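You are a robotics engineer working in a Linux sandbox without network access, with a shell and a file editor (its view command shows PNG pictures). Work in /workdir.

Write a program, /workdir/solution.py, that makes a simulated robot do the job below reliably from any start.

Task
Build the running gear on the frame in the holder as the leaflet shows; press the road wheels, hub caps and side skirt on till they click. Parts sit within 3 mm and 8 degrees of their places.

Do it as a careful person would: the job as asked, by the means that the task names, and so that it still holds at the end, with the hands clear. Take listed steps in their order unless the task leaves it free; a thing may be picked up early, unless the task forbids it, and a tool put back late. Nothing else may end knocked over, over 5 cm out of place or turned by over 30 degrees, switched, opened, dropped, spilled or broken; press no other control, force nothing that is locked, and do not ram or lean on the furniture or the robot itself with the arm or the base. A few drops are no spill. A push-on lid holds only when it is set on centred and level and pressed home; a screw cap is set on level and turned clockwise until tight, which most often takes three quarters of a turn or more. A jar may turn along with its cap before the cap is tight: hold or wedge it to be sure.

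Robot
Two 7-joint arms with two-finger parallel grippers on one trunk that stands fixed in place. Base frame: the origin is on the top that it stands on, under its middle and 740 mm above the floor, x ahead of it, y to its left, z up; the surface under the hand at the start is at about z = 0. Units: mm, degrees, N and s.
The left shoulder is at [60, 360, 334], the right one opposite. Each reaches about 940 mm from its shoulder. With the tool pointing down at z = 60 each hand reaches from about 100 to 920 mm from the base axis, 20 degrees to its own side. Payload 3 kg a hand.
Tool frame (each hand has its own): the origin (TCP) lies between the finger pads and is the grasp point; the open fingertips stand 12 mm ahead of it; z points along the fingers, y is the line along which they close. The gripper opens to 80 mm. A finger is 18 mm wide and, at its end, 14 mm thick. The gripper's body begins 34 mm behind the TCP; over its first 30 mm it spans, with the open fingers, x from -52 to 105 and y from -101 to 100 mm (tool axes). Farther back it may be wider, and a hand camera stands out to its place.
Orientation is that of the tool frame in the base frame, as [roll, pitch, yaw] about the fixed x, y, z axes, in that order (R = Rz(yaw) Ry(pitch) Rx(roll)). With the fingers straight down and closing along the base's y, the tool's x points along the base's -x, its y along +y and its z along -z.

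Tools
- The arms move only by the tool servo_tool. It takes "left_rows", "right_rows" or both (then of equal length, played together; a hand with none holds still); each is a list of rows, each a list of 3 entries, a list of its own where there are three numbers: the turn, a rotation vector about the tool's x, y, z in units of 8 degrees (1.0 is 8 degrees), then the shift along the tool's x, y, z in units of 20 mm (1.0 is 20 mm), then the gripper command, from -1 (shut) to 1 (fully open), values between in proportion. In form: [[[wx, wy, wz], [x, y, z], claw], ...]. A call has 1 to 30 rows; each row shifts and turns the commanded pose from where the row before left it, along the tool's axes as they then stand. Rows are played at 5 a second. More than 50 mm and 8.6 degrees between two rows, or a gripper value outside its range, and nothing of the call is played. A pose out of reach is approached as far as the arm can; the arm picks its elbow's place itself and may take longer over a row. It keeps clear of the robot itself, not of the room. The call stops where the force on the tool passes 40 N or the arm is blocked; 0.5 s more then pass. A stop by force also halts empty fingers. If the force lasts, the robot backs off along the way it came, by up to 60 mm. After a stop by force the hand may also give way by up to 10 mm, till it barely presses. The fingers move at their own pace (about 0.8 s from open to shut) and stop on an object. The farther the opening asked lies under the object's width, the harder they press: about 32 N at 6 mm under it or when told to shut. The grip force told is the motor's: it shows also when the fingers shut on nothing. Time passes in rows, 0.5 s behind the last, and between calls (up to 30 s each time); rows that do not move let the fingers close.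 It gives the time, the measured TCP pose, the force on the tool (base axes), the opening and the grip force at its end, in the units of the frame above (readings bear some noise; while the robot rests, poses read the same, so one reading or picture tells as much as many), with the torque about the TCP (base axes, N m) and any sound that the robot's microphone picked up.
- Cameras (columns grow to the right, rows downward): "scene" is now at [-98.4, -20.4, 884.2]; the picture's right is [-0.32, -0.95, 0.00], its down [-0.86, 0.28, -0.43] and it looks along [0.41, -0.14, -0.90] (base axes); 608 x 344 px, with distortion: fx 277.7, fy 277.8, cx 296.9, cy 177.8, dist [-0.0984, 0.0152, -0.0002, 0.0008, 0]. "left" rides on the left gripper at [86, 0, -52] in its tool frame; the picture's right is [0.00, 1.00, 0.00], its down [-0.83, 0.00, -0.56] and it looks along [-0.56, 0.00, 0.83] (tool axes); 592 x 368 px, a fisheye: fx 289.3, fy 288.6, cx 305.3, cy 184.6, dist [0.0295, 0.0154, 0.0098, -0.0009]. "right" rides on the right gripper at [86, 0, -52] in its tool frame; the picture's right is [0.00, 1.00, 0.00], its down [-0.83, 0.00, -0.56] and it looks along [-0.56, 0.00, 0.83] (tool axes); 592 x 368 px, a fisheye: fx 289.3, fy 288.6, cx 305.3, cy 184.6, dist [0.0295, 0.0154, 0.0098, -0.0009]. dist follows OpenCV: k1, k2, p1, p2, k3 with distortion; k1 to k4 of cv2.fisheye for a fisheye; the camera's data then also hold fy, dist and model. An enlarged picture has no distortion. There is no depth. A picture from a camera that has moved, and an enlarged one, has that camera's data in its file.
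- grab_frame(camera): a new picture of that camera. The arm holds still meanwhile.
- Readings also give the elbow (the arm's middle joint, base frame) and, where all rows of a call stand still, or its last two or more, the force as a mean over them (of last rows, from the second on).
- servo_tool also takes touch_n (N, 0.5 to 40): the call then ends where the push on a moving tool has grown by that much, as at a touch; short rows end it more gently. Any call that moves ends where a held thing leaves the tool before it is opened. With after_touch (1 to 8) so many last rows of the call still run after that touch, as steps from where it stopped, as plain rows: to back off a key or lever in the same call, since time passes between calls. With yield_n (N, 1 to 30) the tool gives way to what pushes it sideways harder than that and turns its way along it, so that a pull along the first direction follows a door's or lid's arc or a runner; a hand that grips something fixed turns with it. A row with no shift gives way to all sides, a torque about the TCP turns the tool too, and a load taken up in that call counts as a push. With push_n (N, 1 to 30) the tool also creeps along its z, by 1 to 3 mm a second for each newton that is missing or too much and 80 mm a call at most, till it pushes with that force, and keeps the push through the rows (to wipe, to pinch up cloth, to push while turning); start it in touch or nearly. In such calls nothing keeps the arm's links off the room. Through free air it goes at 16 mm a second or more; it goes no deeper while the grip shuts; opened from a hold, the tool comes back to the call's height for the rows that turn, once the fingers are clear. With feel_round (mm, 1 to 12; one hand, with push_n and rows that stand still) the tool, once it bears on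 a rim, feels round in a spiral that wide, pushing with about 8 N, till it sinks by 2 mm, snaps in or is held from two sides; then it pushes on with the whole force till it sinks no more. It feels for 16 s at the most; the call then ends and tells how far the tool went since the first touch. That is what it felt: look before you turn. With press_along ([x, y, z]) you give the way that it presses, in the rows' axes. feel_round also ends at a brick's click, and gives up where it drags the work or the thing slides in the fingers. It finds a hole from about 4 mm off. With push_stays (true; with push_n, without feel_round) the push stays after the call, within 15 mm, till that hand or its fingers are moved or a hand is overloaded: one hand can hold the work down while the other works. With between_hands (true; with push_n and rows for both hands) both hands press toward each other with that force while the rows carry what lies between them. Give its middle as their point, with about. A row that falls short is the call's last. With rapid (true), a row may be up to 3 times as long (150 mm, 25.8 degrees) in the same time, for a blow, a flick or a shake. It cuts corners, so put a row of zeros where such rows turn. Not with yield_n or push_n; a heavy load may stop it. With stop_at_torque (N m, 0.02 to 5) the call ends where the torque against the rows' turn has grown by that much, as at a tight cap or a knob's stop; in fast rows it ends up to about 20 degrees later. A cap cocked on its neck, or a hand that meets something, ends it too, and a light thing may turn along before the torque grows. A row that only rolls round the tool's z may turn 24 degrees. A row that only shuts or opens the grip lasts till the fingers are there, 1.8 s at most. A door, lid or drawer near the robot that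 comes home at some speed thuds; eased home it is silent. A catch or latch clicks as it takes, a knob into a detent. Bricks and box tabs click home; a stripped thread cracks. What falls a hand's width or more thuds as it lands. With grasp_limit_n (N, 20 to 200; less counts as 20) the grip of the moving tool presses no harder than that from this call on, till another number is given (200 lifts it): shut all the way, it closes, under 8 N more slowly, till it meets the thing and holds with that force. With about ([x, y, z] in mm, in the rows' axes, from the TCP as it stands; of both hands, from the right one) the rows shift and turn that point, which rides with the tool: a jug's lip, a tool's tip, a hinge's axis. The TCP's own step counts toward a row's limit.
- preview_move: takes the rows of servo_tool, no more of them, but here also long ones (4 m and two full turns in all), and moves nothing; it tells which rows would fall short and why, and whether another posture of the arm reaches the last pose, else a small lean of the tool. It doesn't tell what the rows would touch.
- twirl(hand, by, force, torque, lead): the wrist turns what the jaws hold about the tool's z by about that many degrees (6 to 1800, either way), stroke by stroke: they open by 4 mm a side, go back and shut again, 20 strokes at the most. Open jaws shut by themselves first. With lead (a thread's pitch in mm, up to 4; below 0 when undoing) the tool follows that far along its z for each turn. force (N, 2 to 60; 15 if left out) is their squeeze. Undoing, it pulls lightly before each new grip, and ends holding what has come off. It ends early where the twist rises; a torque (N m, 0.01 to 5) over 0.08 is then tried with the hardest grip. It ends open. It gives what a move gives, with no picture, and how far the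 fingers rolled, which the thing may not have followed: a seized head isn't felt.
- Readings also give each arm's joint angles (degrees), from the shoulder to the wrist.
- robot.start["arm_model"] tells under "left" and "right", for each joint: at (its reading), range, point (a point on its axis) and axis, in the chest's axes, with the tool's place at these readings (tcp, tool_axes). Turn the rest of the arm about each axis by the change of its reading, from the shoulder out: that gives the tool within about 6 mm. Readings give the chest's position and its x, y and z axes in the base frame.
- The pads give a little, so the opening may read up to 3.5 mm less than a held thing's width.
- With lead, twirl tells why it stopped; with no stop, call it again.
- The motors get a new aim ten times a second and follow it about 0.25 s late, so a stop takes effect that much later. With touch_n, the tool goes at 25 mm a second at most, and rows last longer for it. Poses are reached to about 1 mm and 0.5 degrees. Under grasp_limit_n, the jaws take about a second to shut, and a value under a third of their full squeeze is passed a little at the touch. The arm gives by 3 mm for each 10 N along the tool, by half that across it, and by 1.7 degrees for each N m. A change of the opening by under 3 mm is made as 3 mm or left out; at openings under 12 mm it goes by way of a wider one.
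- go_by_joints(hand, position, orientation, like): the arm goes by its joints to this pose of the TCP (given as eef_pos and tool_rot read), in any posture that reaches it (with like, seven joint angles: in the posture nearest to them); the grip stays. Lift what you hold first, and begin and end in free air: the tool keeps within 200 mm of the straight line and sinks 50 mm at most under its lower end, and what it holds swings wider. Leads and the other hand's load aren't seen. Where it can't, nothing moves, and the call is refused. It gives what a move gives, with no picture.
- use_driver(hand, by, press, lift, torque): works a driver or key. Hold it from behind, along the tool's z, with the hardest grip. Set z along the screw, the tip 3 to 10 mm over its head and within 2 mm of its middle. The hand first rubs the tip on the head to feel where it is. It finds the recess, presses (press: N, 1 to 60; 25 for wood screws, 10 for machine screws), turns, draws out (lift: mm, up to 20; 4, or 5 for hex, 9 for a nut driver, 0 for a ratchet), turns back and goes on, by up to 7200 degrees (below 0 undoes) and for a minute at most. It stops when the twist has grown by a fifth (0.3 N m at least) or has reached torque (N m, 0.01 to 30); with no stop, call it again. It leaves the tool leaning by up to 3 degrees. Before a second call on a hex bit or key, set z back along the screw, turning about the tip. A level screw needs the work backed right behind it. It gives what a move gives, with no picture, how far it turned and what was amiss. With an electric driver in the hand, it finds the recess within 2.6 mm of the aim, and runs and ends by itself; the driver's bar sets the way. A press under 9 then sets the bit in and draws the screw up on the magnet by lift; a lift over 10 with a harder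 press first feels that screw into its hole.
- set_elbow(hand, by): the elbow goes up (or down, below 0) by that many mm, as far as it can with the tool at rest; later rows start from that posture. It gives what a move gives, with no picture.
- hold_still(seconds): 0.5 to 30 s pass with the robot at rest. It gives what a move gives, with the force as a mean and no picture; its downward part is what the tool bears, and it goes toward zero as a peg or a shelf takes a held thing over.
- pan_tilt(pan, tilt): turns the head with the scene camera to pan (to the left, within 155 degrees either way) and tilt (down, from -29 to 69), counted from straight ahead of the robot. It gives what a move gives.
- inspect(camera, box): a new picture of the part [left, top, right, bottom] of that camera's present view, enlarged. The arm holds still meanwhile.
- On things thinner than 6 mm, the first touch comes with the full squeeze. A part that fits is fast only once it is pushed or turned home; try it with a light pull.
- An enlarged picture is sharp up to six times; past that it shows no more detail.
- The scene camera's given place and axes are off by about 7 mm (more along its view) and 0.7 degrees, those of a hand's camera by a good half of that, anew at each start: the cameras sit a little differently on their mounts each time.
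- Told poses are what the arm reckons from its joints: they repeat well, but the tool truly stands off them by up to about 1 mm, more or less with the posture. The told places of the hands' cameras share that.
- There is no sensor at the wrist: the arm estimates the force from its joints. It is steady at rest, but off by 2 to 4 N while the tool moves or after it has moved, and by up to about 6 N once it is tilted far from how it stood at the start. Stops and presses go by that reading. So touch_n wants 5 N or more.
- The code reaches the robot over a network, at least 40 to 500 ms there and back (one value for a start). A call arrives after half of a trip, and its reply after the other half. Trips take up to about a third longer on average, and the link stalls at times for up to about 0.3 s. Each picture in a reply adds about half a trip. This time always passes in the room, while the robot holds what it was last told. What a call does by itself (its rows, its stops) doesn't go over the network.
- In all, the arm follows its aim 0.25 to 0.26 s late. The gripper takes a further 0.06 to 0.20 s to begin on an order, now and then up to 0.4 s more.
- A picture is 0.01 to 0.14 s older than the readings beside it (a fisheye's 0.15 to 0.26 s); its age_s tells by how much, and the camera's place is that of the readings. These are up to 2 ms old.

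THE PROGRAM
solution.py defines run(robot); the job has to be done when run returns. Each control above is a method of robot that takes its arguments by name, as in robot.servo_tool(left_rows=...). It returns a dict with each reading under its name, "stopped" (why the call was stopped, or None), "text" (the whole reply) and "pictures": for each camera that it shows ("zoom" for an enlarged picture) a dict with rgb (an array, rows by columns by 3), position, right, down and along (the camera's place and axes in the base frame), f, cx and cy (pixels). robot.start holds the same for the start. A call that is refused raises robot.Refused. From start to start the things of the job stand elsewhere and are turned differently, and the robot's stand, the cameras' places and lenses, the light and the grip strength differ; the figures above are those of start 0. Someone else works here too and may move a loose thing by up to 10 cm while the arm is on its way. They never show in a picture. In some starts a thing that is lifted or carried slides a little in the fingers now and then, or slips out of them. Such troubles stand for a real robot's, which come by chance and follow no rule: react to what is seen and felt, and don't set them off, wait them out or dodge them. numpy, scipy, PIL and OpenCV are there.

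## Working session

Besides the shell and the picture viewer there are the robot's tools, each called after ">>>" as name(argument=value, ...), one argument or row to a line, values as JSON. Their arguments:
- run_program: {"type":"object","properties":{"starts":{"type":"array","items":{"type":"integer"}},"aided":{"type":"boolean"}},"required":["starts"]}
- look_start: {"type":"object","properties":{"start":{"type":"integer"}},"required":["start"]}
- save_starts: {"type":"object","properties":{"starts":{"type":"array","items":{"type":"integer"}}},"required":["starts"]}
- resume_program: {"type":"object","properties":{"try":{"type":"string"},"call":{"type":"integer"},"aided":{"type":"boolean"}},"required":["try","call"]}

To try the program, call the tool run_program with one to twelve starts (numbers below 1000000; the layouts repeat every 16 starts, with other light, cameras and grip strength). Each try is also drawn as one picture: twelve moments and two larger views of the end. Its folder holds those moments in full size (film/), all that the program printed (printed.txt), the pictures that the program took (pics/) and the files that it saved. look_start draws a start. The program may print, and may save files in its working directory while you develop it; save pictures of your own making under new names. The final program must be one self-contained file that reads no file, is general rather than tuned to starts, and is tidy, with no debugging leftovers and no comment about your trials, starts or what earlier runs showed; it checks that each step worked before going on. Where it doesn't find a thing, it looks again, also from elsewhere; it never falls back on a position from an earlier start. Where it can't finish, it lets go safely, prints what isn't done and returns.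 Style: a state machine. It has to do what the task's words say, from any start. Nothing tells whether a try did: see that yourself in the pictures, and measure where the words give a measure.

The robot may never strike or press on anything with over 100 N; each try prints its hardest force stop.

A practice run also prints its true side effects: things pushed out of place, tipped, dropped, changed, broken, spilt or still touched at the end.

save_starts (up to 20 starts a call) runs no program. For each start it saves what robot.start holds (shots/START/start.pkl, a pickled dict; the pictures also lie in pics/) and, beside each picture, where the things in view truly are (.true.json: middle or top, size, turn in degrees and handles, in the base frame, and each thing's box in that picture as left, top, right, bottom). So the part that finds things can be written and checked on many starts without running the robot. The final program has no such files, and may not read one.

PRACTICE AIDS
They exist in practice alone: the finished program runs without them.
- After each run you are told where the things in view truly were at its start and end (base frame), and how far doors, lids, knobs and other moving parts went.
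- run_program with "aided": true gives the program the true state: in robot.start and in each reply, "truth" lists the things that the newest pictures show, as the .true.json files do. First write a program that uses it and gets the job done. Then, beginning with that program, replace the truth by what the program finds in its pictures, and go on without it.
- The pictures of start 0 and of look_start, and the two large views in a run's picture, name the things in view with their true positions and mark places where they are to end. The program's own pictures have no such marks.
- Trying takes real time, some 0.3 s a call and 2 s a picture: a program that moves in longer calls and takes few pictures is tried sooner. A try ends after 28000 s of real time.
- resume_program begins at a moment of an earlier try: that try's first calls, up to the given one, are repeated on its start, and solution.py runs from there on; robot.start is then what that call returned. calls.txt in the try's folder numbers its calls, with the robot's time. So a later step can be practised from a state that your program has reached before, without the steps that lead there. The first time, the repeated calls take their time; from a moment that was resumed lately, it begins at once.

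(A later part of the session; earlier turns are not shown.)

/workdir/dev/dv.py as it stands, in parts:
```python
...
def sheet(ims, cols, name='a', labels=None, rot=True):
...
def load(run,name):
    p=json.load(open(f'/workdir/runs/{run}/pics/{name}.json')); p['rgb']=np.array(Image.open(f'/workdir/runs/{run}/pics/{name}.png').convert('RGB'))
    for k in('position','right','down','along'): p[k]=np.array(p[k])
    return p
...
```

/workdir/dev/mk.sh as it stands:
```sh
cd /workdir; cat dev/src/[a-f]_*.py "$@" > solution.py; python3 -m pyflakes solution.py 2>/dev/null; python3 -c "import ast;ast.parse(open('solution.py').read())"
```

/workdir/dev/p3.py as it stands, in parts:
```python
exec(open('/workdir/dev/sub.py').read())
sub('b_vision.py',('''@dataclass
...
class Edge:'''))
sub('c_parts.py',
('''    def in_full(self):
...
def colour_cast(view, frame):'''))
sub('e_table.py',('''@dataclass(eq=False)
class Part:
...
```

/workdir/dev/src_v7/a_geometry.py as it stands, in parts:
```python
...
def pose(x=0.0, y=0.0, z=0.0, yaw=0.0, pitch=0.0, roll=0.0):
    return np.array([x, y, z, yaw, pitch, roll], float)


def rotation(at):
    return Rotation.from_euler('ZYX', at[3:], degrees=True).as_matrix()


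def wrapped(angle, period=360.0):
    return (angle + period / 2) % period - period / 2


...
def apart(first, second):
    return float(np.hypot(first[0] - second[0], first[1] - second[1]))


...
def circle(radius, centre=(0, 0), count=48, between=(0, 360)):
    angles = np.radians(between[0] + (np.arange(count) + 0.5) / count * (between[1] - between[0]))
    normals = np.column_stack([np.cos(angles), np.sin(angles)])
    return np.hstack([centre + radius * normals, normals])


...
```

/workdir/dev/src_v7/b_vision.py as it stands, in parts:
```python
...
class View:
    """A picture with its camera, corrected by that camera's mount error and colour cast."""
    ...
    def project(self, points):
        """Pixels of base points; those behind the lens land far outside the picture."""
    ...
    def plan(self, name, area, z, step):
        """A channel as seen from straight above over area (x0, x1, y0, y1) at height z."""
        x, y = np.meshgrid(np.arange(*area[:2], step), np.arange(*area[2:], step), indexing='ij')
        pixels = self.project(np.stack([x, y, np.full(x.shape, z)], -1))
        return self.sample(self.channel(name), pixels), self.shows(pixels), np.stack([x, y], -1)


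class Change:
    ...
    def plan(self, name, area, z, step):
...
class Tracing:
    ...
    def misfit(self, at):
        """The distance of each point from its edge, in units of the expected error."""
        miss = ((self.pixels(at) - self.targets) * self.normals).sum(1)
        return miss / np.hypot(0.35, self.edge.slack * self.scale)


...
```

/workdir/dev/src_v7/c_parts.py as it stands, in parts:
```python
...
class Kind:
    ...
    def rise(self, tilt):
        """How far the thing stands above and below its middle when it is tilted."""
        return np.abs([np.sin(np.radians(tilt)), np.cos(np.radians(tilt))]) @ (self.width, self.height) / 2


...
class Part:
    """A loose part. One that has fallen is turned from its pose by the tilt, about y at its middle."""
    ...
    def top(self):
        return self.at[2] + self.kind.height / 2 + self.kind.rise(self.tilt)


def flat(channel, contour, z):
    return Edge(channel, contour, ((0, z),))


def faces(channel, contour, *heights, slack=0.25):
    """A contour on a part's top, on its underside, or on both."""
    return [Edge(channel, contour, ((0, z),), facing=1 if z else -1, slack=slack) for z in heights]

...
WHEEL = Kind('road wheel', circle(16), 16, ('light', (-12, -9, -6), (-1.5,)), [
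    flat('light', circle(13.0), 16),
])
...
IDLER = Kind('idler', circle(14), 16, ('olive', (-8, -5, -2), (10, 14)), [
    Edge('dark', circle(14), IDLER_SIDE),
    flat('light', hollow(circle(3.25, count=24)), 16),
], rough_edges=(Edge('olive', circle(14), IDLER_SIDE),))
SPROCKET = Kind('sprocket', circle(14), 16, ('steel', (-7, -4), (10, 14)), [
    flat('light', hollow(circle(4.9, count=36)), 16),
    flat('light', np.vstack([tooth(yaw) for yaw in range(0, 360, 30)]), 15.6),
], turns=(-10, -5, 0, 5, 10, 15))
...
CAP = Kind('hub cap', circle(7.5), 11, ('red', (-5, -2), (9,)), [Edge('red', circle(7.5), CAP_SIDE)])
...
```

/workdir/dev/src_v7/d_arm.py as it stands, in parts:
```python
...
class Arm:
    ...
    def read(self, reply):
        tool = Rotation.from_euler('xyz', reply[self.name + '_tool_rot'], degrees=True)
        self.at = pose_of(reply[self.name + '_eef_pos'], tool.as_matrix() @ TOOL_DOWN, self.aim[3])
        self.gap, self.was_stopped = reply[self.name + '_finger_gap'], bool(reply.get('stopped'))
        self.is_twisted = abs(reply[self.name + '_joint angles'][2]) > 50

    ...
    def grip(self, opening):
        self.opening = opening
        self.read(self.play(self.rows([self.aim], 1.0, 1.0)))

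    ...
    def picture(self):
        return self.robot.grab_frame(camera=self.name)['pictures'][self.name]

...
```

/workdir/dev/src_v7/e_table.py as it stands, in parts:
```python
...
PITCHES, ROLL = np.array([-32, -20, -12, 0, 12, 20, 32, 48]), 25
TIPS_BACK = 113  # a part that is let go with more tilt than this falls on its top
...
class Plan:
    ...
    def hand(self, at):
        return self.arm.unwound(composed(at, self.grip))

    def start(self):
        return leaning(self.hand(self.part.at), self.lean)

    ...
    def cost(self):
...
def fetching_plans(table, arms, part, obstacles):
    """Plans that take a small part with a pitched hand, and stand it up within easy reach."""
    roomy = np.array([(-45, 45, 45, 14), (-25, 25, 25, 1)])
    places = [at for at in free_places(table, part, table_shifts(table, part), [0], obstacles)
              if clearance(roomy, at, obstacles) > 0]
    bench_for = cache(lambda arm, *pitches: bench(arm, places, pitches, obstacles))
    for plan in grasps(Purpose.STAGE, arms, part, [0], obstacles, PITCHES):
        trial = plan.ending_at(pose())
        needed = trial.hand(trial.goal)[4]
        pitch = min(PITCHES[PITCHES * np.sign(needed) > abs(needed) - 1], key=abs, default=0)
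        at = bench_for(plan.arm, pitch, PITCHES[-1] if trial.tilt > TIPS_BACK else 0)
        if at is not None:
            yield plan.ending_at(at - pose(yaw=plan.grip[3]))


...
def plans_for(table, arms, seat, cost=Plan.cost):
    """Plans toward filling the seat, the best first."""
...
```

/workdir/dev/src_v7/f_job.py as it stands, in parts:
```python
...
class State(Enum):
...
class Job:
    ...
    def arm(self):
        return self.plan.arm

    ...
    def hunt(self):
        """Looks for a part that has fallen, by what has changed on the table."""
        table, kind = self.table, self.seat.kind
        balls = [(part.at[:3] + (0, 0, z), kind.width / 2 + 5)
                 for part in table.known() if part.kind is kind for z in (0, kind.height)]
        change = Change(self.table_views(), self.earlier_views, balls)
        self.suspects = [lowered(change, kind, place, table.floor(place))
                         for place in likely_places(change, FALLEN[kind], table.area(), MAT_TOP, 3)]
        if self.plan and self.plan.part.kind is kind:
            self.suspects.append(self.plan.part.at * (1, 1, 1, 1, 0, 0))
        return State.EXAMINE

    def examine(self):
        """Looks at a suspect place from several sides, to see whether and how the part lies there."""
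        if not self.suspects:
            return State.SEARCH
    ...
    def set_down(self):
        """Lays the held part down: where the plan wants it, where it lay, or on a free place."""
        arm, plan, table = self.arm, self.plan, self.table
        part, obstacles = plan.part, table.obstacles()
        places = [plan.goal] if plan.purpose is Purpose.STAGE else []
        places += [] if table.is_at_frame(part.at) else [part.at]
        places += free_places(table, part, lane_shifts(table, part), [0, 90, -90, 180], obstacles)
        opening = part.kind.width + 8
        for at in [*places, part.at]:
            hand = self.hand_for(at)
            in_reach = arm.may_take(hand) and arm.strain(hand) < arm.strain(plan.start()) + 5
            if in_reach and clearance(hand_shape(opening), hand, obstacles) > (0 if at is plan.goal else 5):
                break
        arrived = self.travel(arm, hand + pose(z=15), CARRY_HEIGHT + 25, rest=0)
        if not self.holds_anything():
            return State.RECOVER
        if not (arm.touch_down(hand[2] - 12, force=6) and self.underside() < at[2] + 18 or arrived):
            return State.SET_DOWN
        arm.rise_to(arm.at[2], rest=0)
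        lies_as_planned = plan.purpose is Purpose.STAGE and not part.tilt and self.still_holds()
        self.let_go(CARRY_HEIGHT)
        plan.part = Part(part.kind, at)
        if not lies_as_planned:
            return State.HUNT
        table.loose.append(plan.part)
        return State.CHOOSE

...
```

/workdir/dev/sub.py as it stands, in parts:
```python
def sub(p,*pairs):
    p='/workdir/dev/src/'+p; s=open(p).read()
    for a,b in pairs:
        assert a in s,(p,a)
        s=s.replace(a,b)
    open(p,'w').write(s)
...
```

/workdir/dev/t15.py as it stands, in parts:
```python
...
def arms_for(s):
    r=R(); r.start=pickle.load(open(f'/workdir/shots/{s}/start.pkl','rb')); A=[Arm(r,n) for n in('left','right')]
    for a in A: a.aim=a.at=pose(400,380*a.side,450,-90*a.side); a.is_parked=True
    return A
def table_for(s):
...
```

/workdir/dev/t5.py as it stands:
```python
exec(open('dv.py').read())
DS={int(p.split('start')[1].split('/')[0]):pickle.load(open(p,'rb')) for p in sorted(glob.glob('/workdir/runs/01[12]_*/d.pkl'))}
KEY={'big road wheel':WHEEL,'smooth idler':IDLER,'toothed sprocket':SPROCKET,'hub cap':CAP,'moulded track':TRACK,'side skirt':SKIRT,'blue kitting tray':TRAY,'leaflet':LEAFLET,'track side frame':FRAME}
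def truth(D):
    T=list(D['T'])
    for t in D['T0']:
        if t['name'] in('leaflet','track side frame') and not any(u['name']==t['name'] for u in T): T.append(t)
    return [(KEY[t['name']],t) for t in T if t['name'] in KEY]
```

View /workdir/pics/a.png

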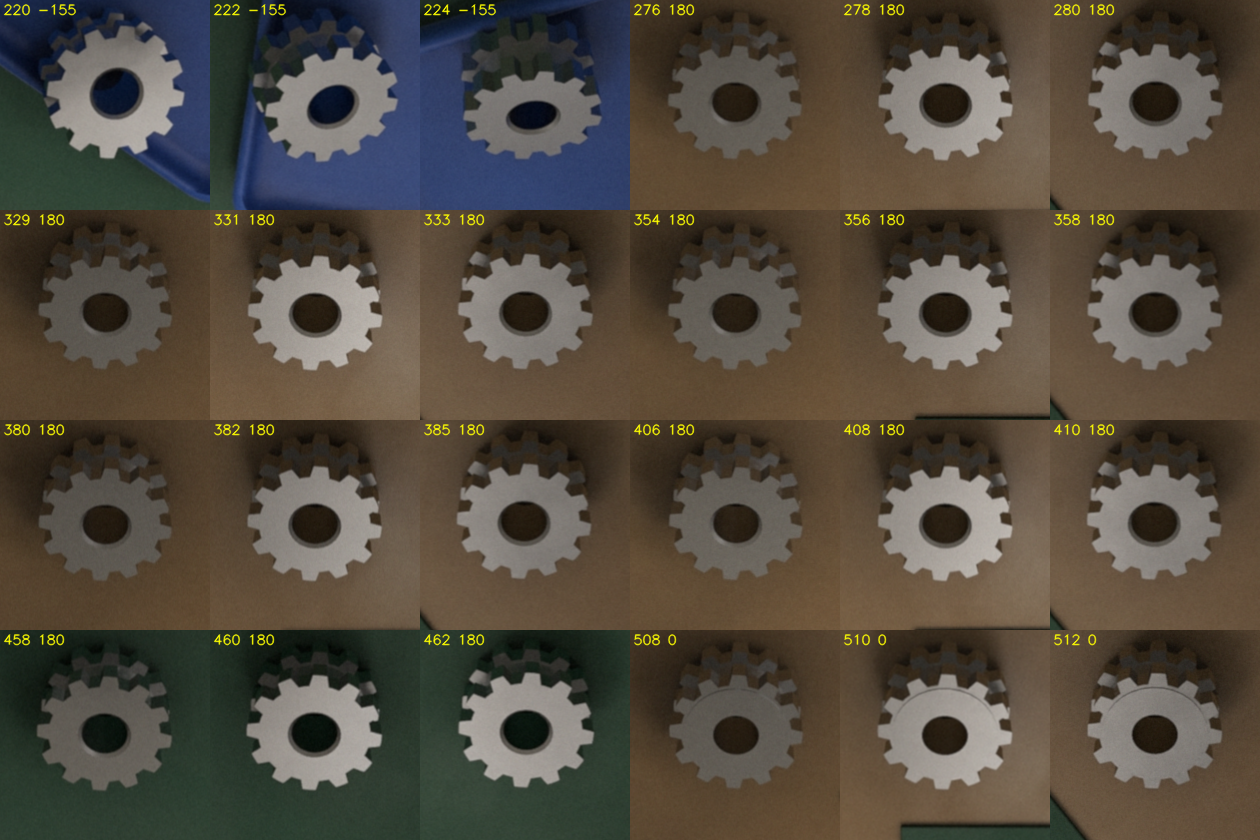

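```bash
cd /workdir; cat dev/t15.py | head -30; ls runs/054_start9608/pics/*.json | head -2; cat runs/054_start9608/pics/250_zoom.json | head -c 600; cat > dev/t42.py <<'E'
exec(open('/workdir/dev/dv.py').read())
run='054_start9608'
frame,mount,cast=pickle.load(open('/tmp/c9608.pkl','rb'))
out=pickle.load(open('/tmp/f9608.pkl','rb'))
ims=[];lab=[]
for names,at,tilt in out:
    if abs(wrapped(tilt,180))>40:
        for n in names:
            v=View(load(run,n),mount,cast)
            q=v.project(at[:3]+(0,0,8))
            im=cv2.getRectSubPix(v.picture['rgb'],(210,210),(float(q[0]),float(q[1])))
            im=np.clip((im/255.)**.6*330,0,255).astype(np.uint8)
            ax=rotation(pose(yaw=at[3],pitch=tilt))[:,2]
            q2=v.project(at[:3]+(0,0,8)+14*ax)-q+105
            cv2.circle(im,(int(q2[0]),int(q2[1])),3,(255,0,0),-1)
            ims.append(im); lab.append(n[:3]+f' {tilt:.0f}')
sheet(ims,6,labels=lab,rot=False)
E
python3 dev/t42.py
```

```text
exec(open('t5.py').read())
class R: pass
def arms_for(s):
    r=R(); r.start=pickle.load(open(f'/workdir/shots/{s}/start.pkl','rb')); A=[Arm(r,n) for n in('left','right')]
    for a in A: a.aim=a.at=pose(400,380*a.side,450,-90*a.side); a.is_parked=True
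    return A
def table_for(s):
    T=[]
    for f in glob.glob(f'/workdir/shots/{s}/pics/*.true.json'):
        for t in json.load(open(f))['things']:
            if t['name'] in KEY and not any(u['name']==t['name'] and apart(u['centre'],t['centre'])<5 for u in T): T.append(t)
    P=lambda t,z:pose(*t['centre'][:2],z,wrapped(t['yaw']+90))
    tb=Table(P([t for t in T if KEY[t["name"]] is FRAME][0],0),arms_for(s))
    for t in T:
        k=KEY[t['name']]
        if k is TRAY: tb.trays.append(pose(*t['centre'][:2],2,t['yaw']))
        elif k is LEAFLET: tb.leaflet=composed(P(t,0),pose(-66.5))
        elif k is not FRAME: tb.loose.append(Part(k,P(t,t['foot_top_z'][0])*[1,1,1,not k.is_round,0,0]))
    return tb
if __name__=='__main__':
  for s in range(16):
    A=arms_for(s); tb=table_for(s); out=[]; t0=time.time()
    for seat in tb.seats:
        for k in range(4):
            p=next(plans_for(tb,A,seat),None)
            if p is None: out.append('NONE '+seat.name); break
            st=p.start()
            if not seat.kind.is_round: out.append(f"| {seat.name[:5]} {p.purpose.name} {p.arm.name[0]} off{np.hypot(*p.grip[:2]):.0f} u{p.arm.winding(st)[0]:.0f} r{p.room:.1f} o{p.opening-seat.kind.width:.0f} L{p.lean}"+('' if p.purpose is Purpose.SEAT else f" d{np.round((p.goal-p.part.at)[[0,1,3]]).astype(int).tolist()}"))
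            else: out.append(f"{p.arm.name[0]}{st[3]+90*p.arm.side:.0f}"+(f"!{apart(st,p.arm.base):.0f}" if p.arm.strain(st) else "")+(f"[F p{p.grip[4]:.0f} r{p.room:.0f} d{np.round((p.goal-p.part.at)[:2]).astype(int).tolist()}]" if p.purpose is Purpose.STAGE else ""))
            p.arm.at=p.hand(p.goal)
runs/054_start9608/pics/000_left.json
runs/054_start9608/pics/000_right.json
{"position": [382.7, -427.8, 152.2], "right": [-0.4989, 0.8667, 0.0026], "down": [0.7174, 0.4113, 0.5623], "along": [0.4862, 0.2824, -0.8269], "f": 800.6, "cx": 328.6, "cy": 334.8, "age_s": 0.178}
```

View /workdir/pics/a.png

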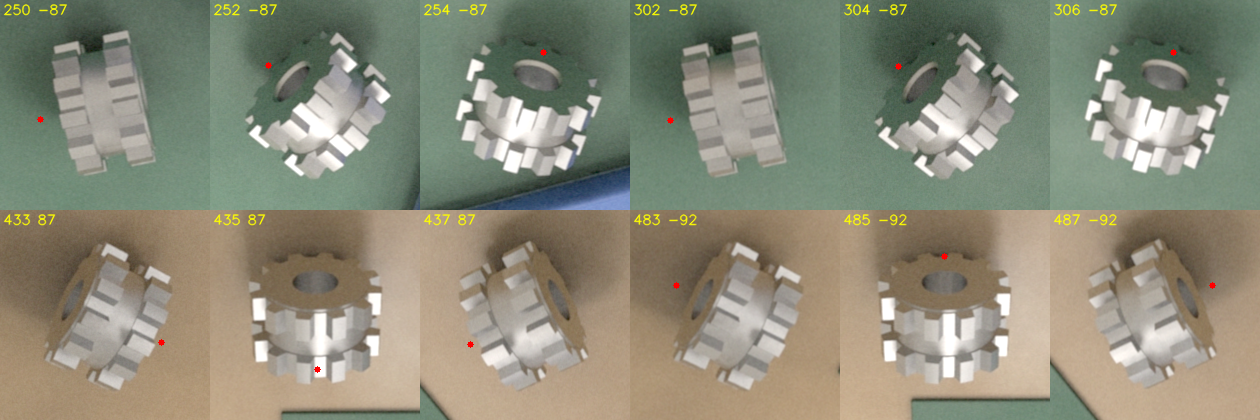

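```bash
cd /workdir/dev; cat > t43.py <<'E'
src=open('t15.py').read().split("if __name__")[0]; exec(src)
out=pickle.load(open('/tmp/f9608.pkl','rb'))
s=8; A=arms_for(s); tb=table_for(s)
for seat in tb.seats[:6]: seat.is_filled=True
tb.loose=[p for p in tb.loose if p.kind not in (WHEEL,SPROCKET)]
seat=tb.seats[6]; base=list(tb.loose)
for names,at,tilt in out:
    tb.loose=base+[Part(SPROCKET,at,tilt,True)]
    t0=time.time(); ps=list(islice(plans_for(tb,A,seat),3))
    print(names[0],at[:4],round(tilt),f'{time.time()-t0:.1f}s')
    for p in ps: print('     ',p.purpose.name,p.arm.name,'start',p.start(),'end',p.hand(p.goal),'tilt',round(p.tilt),'cost',round(p.cost(),1),'gz',round(p.grip[2],1))
E
python3 t43.py
```

```text
220_zoom [ 418.8  -319.56    9.23  164.19] -155 3.9s
      STAGE right start [ 424.26 -322.81   20.34  149.19  -32.      0.  ] end [ 430.   -308.05   24.29   90.     48.     -0.  ] tilt 76 cost 64.2 gz 11.1
      STAGE right start [ 424.92 -321.29   20.34  164.19  -32.      0.  ] end [ 430.   -308.05   24.35   90.     48.      0.  ] tilt 75 cost 64.8 gz 11.1
      STAGE right start [ 424.26 -322.81   25.84  149.19  -32.      0.  ] end [ 430.   -302.63   25.25   90.     48.     -0.  ] tilt 76 cost 65.6 gz 16.6
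250_zoom [ 453.85 -380.34    8.19  133.08] -87 1.9s
      STAGE right start [ 456.66 -383.34   17.78  133.08  -20.      0.  ] end [ 455.   -385.06   18.45   90.     48.      0.  ] tilt 19 cost 31.2 gz 9.6
      STAGE right start [ 456.66 -383.34   23.28  133.08  -20.      0.  ] end [ 455.   -379.96   20.51   90.     48.      0.  ] tilt 19 cost 32.6 gz 15.1
      STAGE right start [ 455.79 -383.96   17.78  118.08  -20.      0.  ] end [ 455.   -385.06   19.34   90.     48.     -0.  ] tilt 24 cost 32.7 gz 9.6
276_zoom [ 530.18 -486.43    0.95    0.  ] 180 2.1s
      STAGE right start [ 530.18 -477.51   16.81   90.     48.      0.  ] end [ 484.38 -414.38   27.29  135.    -32.      0.  ] tilt 100 cost 83.6 gz 15.9
      STAGE right start [ 530.18 -477.51   22.31   90.     48.      0.  ] end [ 488.21 -418.21   28.25  135.    -32.      0.  ] tilt 100 cost 85.0 gz 21.4
      STAGE right start [ 530.18 -486.43   15.45   90.      0.      0.  ] end [ 530.  -485.    16.5   90.     0.     0. ] tilt 180 cost 85.8 gz 14.5
302_zoom [ 482.55 -410.17    8.25  133.98] -87 1.8s
      STAGE right start [ 486.96 -414.75   18.14  133.98  -32.      0.  ] end [ 480.   -409.25   18.28   90.     48.      0.  ] tilt 7 cost 29.6 gz 9.9
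      STAGE right start [ 486.96 -414.75   23.64  133.98  -32.      0.  ] end [ 480.   -403.83   19.23   90.     48.      0.  ] tilt 7 cost 30.9 gz 15.4
      STAGE right start [ 485.4  -413.13   17.91  133.98  -20.      0.  ] end [ 480.   -410.     18.57   90.     48.      0.  ] tilt 19 cost 32.0 gz 9.7
329_zoom [ 530.46 -488.59    0.79    0.  ] 180 2.0s
      STAGE right start [ 530.46 -479.67   16.66   90.     48.      0.  ] end [ 484.38 -414.38   27.29  135.    -32.      0.  ] tilt 100 cost 83.7 gz 15.9
      STAGE right start [ 530.46 -479.67   22.16   90.     48.      0.  ] end [ 488.21 -418.21   28.25  135.    -32.      0.  ] tilt 100 cost 85.1 gz 21.4
      STAGE right start [ 530.46 -488.59   15.29   90.      0.      0.  ] end [ 530.  -485.    16.5   90.     0.     0. ] tilt 180 cost 85.8 gz 14.5
354_zoom [ 530.75 -484.42    0.6     0.  ] 180 1.8s
      STAGE right start [ 530.75 -475.5    16.46   90.     48.      0.  ] end [ 484.38 -414.38   27.29  135.    -32.      0.  ] tilt 100 cost 83.6 gz 15.9
      STAGE right start [ 530.75 -475.5    21.96   90.     48.      0.  ] end [ 488.21 -418.21   28.25  135.    -32.      0.  ] tilt 100 cost 85.0 gz 21.4
      STAGE right start [ 530.75 -484.42   15.1    90.      0.      0.  ] end [ 530.  -485.    16.5   90.     0.     0. ] tilt 180 cost 85.8 gz 14.5
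380_zoom [ 530.4  -485.73    0.58    0.  ] 180 1.7s
      STAGE right start [ 530.4  -476.81   16.44   90.     48.      0.  ] end [ 484.38 -414.38   27.29  135.    -32.      0.  ] tilt 100 cost 83.6 gz 15.9
      STAGE right start [ 530.4  -476.81   21.94   90.     48.      0.  ] end [ 488.21 -418.21   28.25  135.    -32.      0.  ] tilt 100 cost 85.0 gz 21.4
      STAGE right start [ 530.4  -485.73   15.08   90.      0.      0.  ] end [ 530.  -485.    16.5   90.     0.     0. ] tilt 180 cost 85.8 gz 14.5
406_zoom [ 530.31 -485.24    0.56    0.  ] 180 1.7s
      STAGE right start [ 530.31 -476.32   16.42   90.     48.      0.  ] end [ 484.38 -414.38   27.29  135.    -32.      0.  ] tilt 100 cost 83.6 gz 15.9
      STAGE right start [ 530.31 -476.32   21.92   90.     48.      0.  ] end [ 488.21 -418.21   28.25  135.    -32.      0.  ] tilt 100 cost 85.0 gz 21.4
      STAGE right start [ 530.31 -485.24   15.06   90.      0.      0.  ] end [ 530.  -485.    16.5   90.     0.     0. ] tilt 180 cost 85.7 gz 14.5
433_zoom [ 530.13 -481.91    6.12   91.52] 87 1.4s
      STAGE right start [ 529.89 -473.     15.67   91.52   48.     -0.  ] end [ 479.98 -409.98   20.79  135.    -32.      0.  ] tilt 7 cost 35.6 gz 9.5
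      STAGE right start [ 529.89 -473.     21.17   91.52   48.     -0.  ] end [ 483.81 -413.81   21.74  135.    -32.      0.  ] tilt 7 cost 37.0 gz 15.0
      STAGE right start [ 529.96 -475.56   16.04   91.52   32.      0.  ] end [ 479.25 -409.25   21.45  135.    -32.      0.  ] tilt 23 cost 37.1 gz 9.9
458_zoom [ 481.2  -408.32    2.13    0.  ] 180 2.7s
      STAGE right start [ 485.69 -412.82   18.37  135.    -32.      0.  ] end [ 480.   -403.     24.84   90.     48.      0.  ] tilt 100 cost 77.6 gz 16.2
      STAGE right start [ 482.26 -412.28   18.13  105.    -20.      0.  ] end [ 480.   -404.12   24.75   90.     48.      0.  ] tilt 112 cost 78.0 gz 16.0
      STAGE right start [ 486.71 -411.5    18.37  150.    -32.      0.  ] end [ 480.   -403.     24.84   90.     48.      0.  ] tilt 100 cost 78.6 gz 16.2
483_zoom [ 530.48 -478.35    6.7    90.23] -92 1.5s
      STAGE right start [ 530.48 -478.35   14.99   90.23    0.      0.  ] end [ 530.   -484.78   17.63   90.     48.      0.  ] tilt 44 cost 36.3 gz 8.3
      STAGE right start [ 530.48 -478.35   20.49   90.23    0.      0.  ] end [ 530.   -480.7    21.31   90.     48.      0.  ] tilt 44 cost 37.6 gz 13.8
      STAGE right start [ 530.48 -478.35   14.99   75.23    0.      0.  ] end [ 530.   -484.78   17.79   90.     48.     -0.  ] tilt 46 cost 38.3 gz 8.3
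508_zoom [ 527.54 -480.1     0.57    0.  ] 0 0.1s
      SEAT right start [ 527.54 -480.1    15.07   90.      0.      0.  ] end [ 381.  -149.    29.5   90.     0.     0. ] tilt 0 cost 16.7 gz 14.5
      SEAT right start [ 527.54 -480.1    15.07  105.      0.      0.  ] end [ 381.  -149.    29.5   90.     0.     0. ] tilt 0 cost 17.7 gz 14.5
      SEAT right start [ 527.54 -480.1    15.07   75.      0.      0.  ] end [ 381.  -149.    29.5   90.     0.     0. ] tilt 0 cost 17.7 gz 14.5
```

```bash
cd /workdir; python3 - <<'E'
exec(open('dev/sub.py').read())
sub('c_parts.py',
("""        return self.at[2] + self.kind.height / 2 + self.kind.rise(self.tilt)
""", """        return self.at[2] + self.kind.height / 2 + self.kind.rise(self.tilt)

    def facing(self):
        return rotation(self.at) @ rotation(pose(pitch=self.tilt))[:, 2]

    def face_as(self, earlier):
        \"\"\"A small part on its side hardly shows which face is which; it is taken not to have spun round.\"\"\"
        if self.kind.is_round and abs(self.facing()[2]) < 0.5 and self.facing() @ earlier.facing() < -0.5:
            self.tilt = wrapped(self.tilt + 180)
"""))
sub('e_table.py',
("""        at = bench_for(plan.arm, pitch, PITCHES[-1] if trial.tilt > TIPS_BACK else 0)
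        if at is not None:
""", """        stays_upside_down = trial.tilt > TIPS_BACK
        at = bench_for(plan.arm, pitch, PITCHES[-1] * stays_upside_down)
        if at is not None and not (stays_upside_down and apart(at, part.at) < 20):
"""))
sub('f_job.py',
("""            return State.EXAMINE
        table.loose.append(part)
""", """            return State.EXAMINE
        if self.plan:
            part.face_as(self.plan.part)
        table.loose.append(part)
"""),
("plan.part = Part(part.kind, at)\n", "plan.part = Part(part.kind, at, part.tilt)\n"))
E
awk 'length>108' dev/src/*.py; cd dev; python3 - <<'E'
src=open('t15.py').read().split("if __name__")[0]; exec(src)
out=pickle.load(open('/tmp/f9608.pkl','rb'))
s=8; A=arms_for(s); tb=table_for(s)
for seat in tb.seats[:6]: seat.is_filled=True
tb.loose=[p for p in tb.loose if p.kind not in (WHEEL,SPROCKET)]
seat=tb.seats[6]; base=list(tb.loose); last=None
for names,at,tilt in out:
    part=Part(SPROCKET,at,tilt,True)
    tb.loose=base+[part]
    ps=list(islice(plans_for(tb,A,seat),6))
    q=replace(part)
    if last: q.face_as(last)
    print(names[0],round(tilt),'-> remembered',round(q.tilt),'expected',None if last is None else last.facing(),'seen',part.facing(),[(round(p.tilt),round(p.cost()),round(apart(p.goal,at))) for p in ps])
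    last=Part(SPROCKET,ps[0].goal,tilt)
E
cat /tmp/cfg.py
```

```text
220_zoom -155 -> remembered -155 expected None seen [ 0.4  -0.11 -0.91] [(76, 64, 11), (75, 65, 11), (76, 66, 11), (90, 77, 77), (94, 78, 77), (98, 78, 76)]
250_zoom -87 -> remembered -87 expected [ 0.11 -0.96  0.24] seen [ 0.68 -0.73  0.06] [(19, 31, 12), (19, 33, 12), (24, 33, 12), (67, 63, 49), (51, 63, 71), (70, 63, 49)]
276_zoom 180 -> remembered 180 expected [-0.   -0.32  0.95] seen [ 0.  0. -1.] [(100, 84, 99), (100, 85, 99), (100, 88, 6), (180, 130, 239), (180, 132, 239), (180, 133, 239)]
302_zoom -87 -> remembered 93 expected [-0.7   0.7  -0.17] seen [ 0.69 -0.72  0.05] [(7, 30, 8), (7, 31, 8), (19, 32, 8), (87, 75, 92), (76, 76, 90), (72, 76, 103)]
329_zoom 180 -> remembered 180 expected [ 0.   -0.13  0.99] seen [ 0.  0. -1.] [(100, 84, 101), (100, 85, 101), (100, 88, 4), (180, 131, 241), (180, 133, 241), (180, 134, 241)]
354_zoom 180 -> remembered 180 expected [-0.7   0.7  -0.17] seen [ 0.  0. -1.] [(100, 84, 98), (100, 85, 98), (100, 88, 8), (180, 130, 237), (180, 131, 237), (180, 132, 237)]
380_zoom 180 -> remembered 180 expected [-0.7   0.7  -0.17] seen [ 0.  0. -1.] [(100, 84, 99), (100, 85, 99), (100, 88, 7), (180, 130, 238), (180, 131, 238), (180, 133, 238)]
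406_zoom 180 -> remembered 180 expected [-0.7   0.7  -0.17] seen [ 0.  0. -1.] [(100, 84, 98), (100, 85, 98), (100, 88, 8), (180, 130, 237), (180, 131, 237), (180, 133, 237)]
433_zoom 87 -> remembered 87 expected [-0.7   0.7  -0.17] seen [-0.03  1.    0.04] [(7, 36, 95), (7, 37, 95), (23, 37, 95), (17, 67, 171), (17, 69, 171), (31, 71, 171)]
458_zoom 180 -> remembered 180 expected [-0.09  0.09  0.99] seen [ 0.  0. -1.] [(100, 78, 10), (112, 78, 9), (100, 79, 10), (100, 83, 100), (100, 85, 100), (112, 98, 100)]
483_zoom -92 -> remembered -92 expected [ 0.   -0.98 -0.17] seen [ 0.   -1.   -0.03] [(44, 36, 13), (44, 38, 13), (46, 38, 13), (92, 101, 231), (92, 102, 231), (92, 104, 231)]
508_zoom 0 -> remembered 0 expected [-0.   -0.69  0.72] seen [0. 0. 1.] [(0, 17, 362), (0, 18, 362), (0, 18, 362), (0, 18, 362), (0, 20, 362), (0, 22, 362)]
SEED = 77
CHANCE = lambda kind: 0.22 if kind.is_round else 0.15
```

```bash
cd /workdir; cat > /tmp/cfg.py <<'E'
SEED = 311
CHANCE = lambda kind: 0.9 if kind is SPROCKET else 0.3 if kind is IDLER or kind is CAP else 0.08 if kind.is_round else 0
E
sh dev/mk.sh dev/dbg.py dev/tumble.py /tmp/cfg.py
```

```text
(no output)
```

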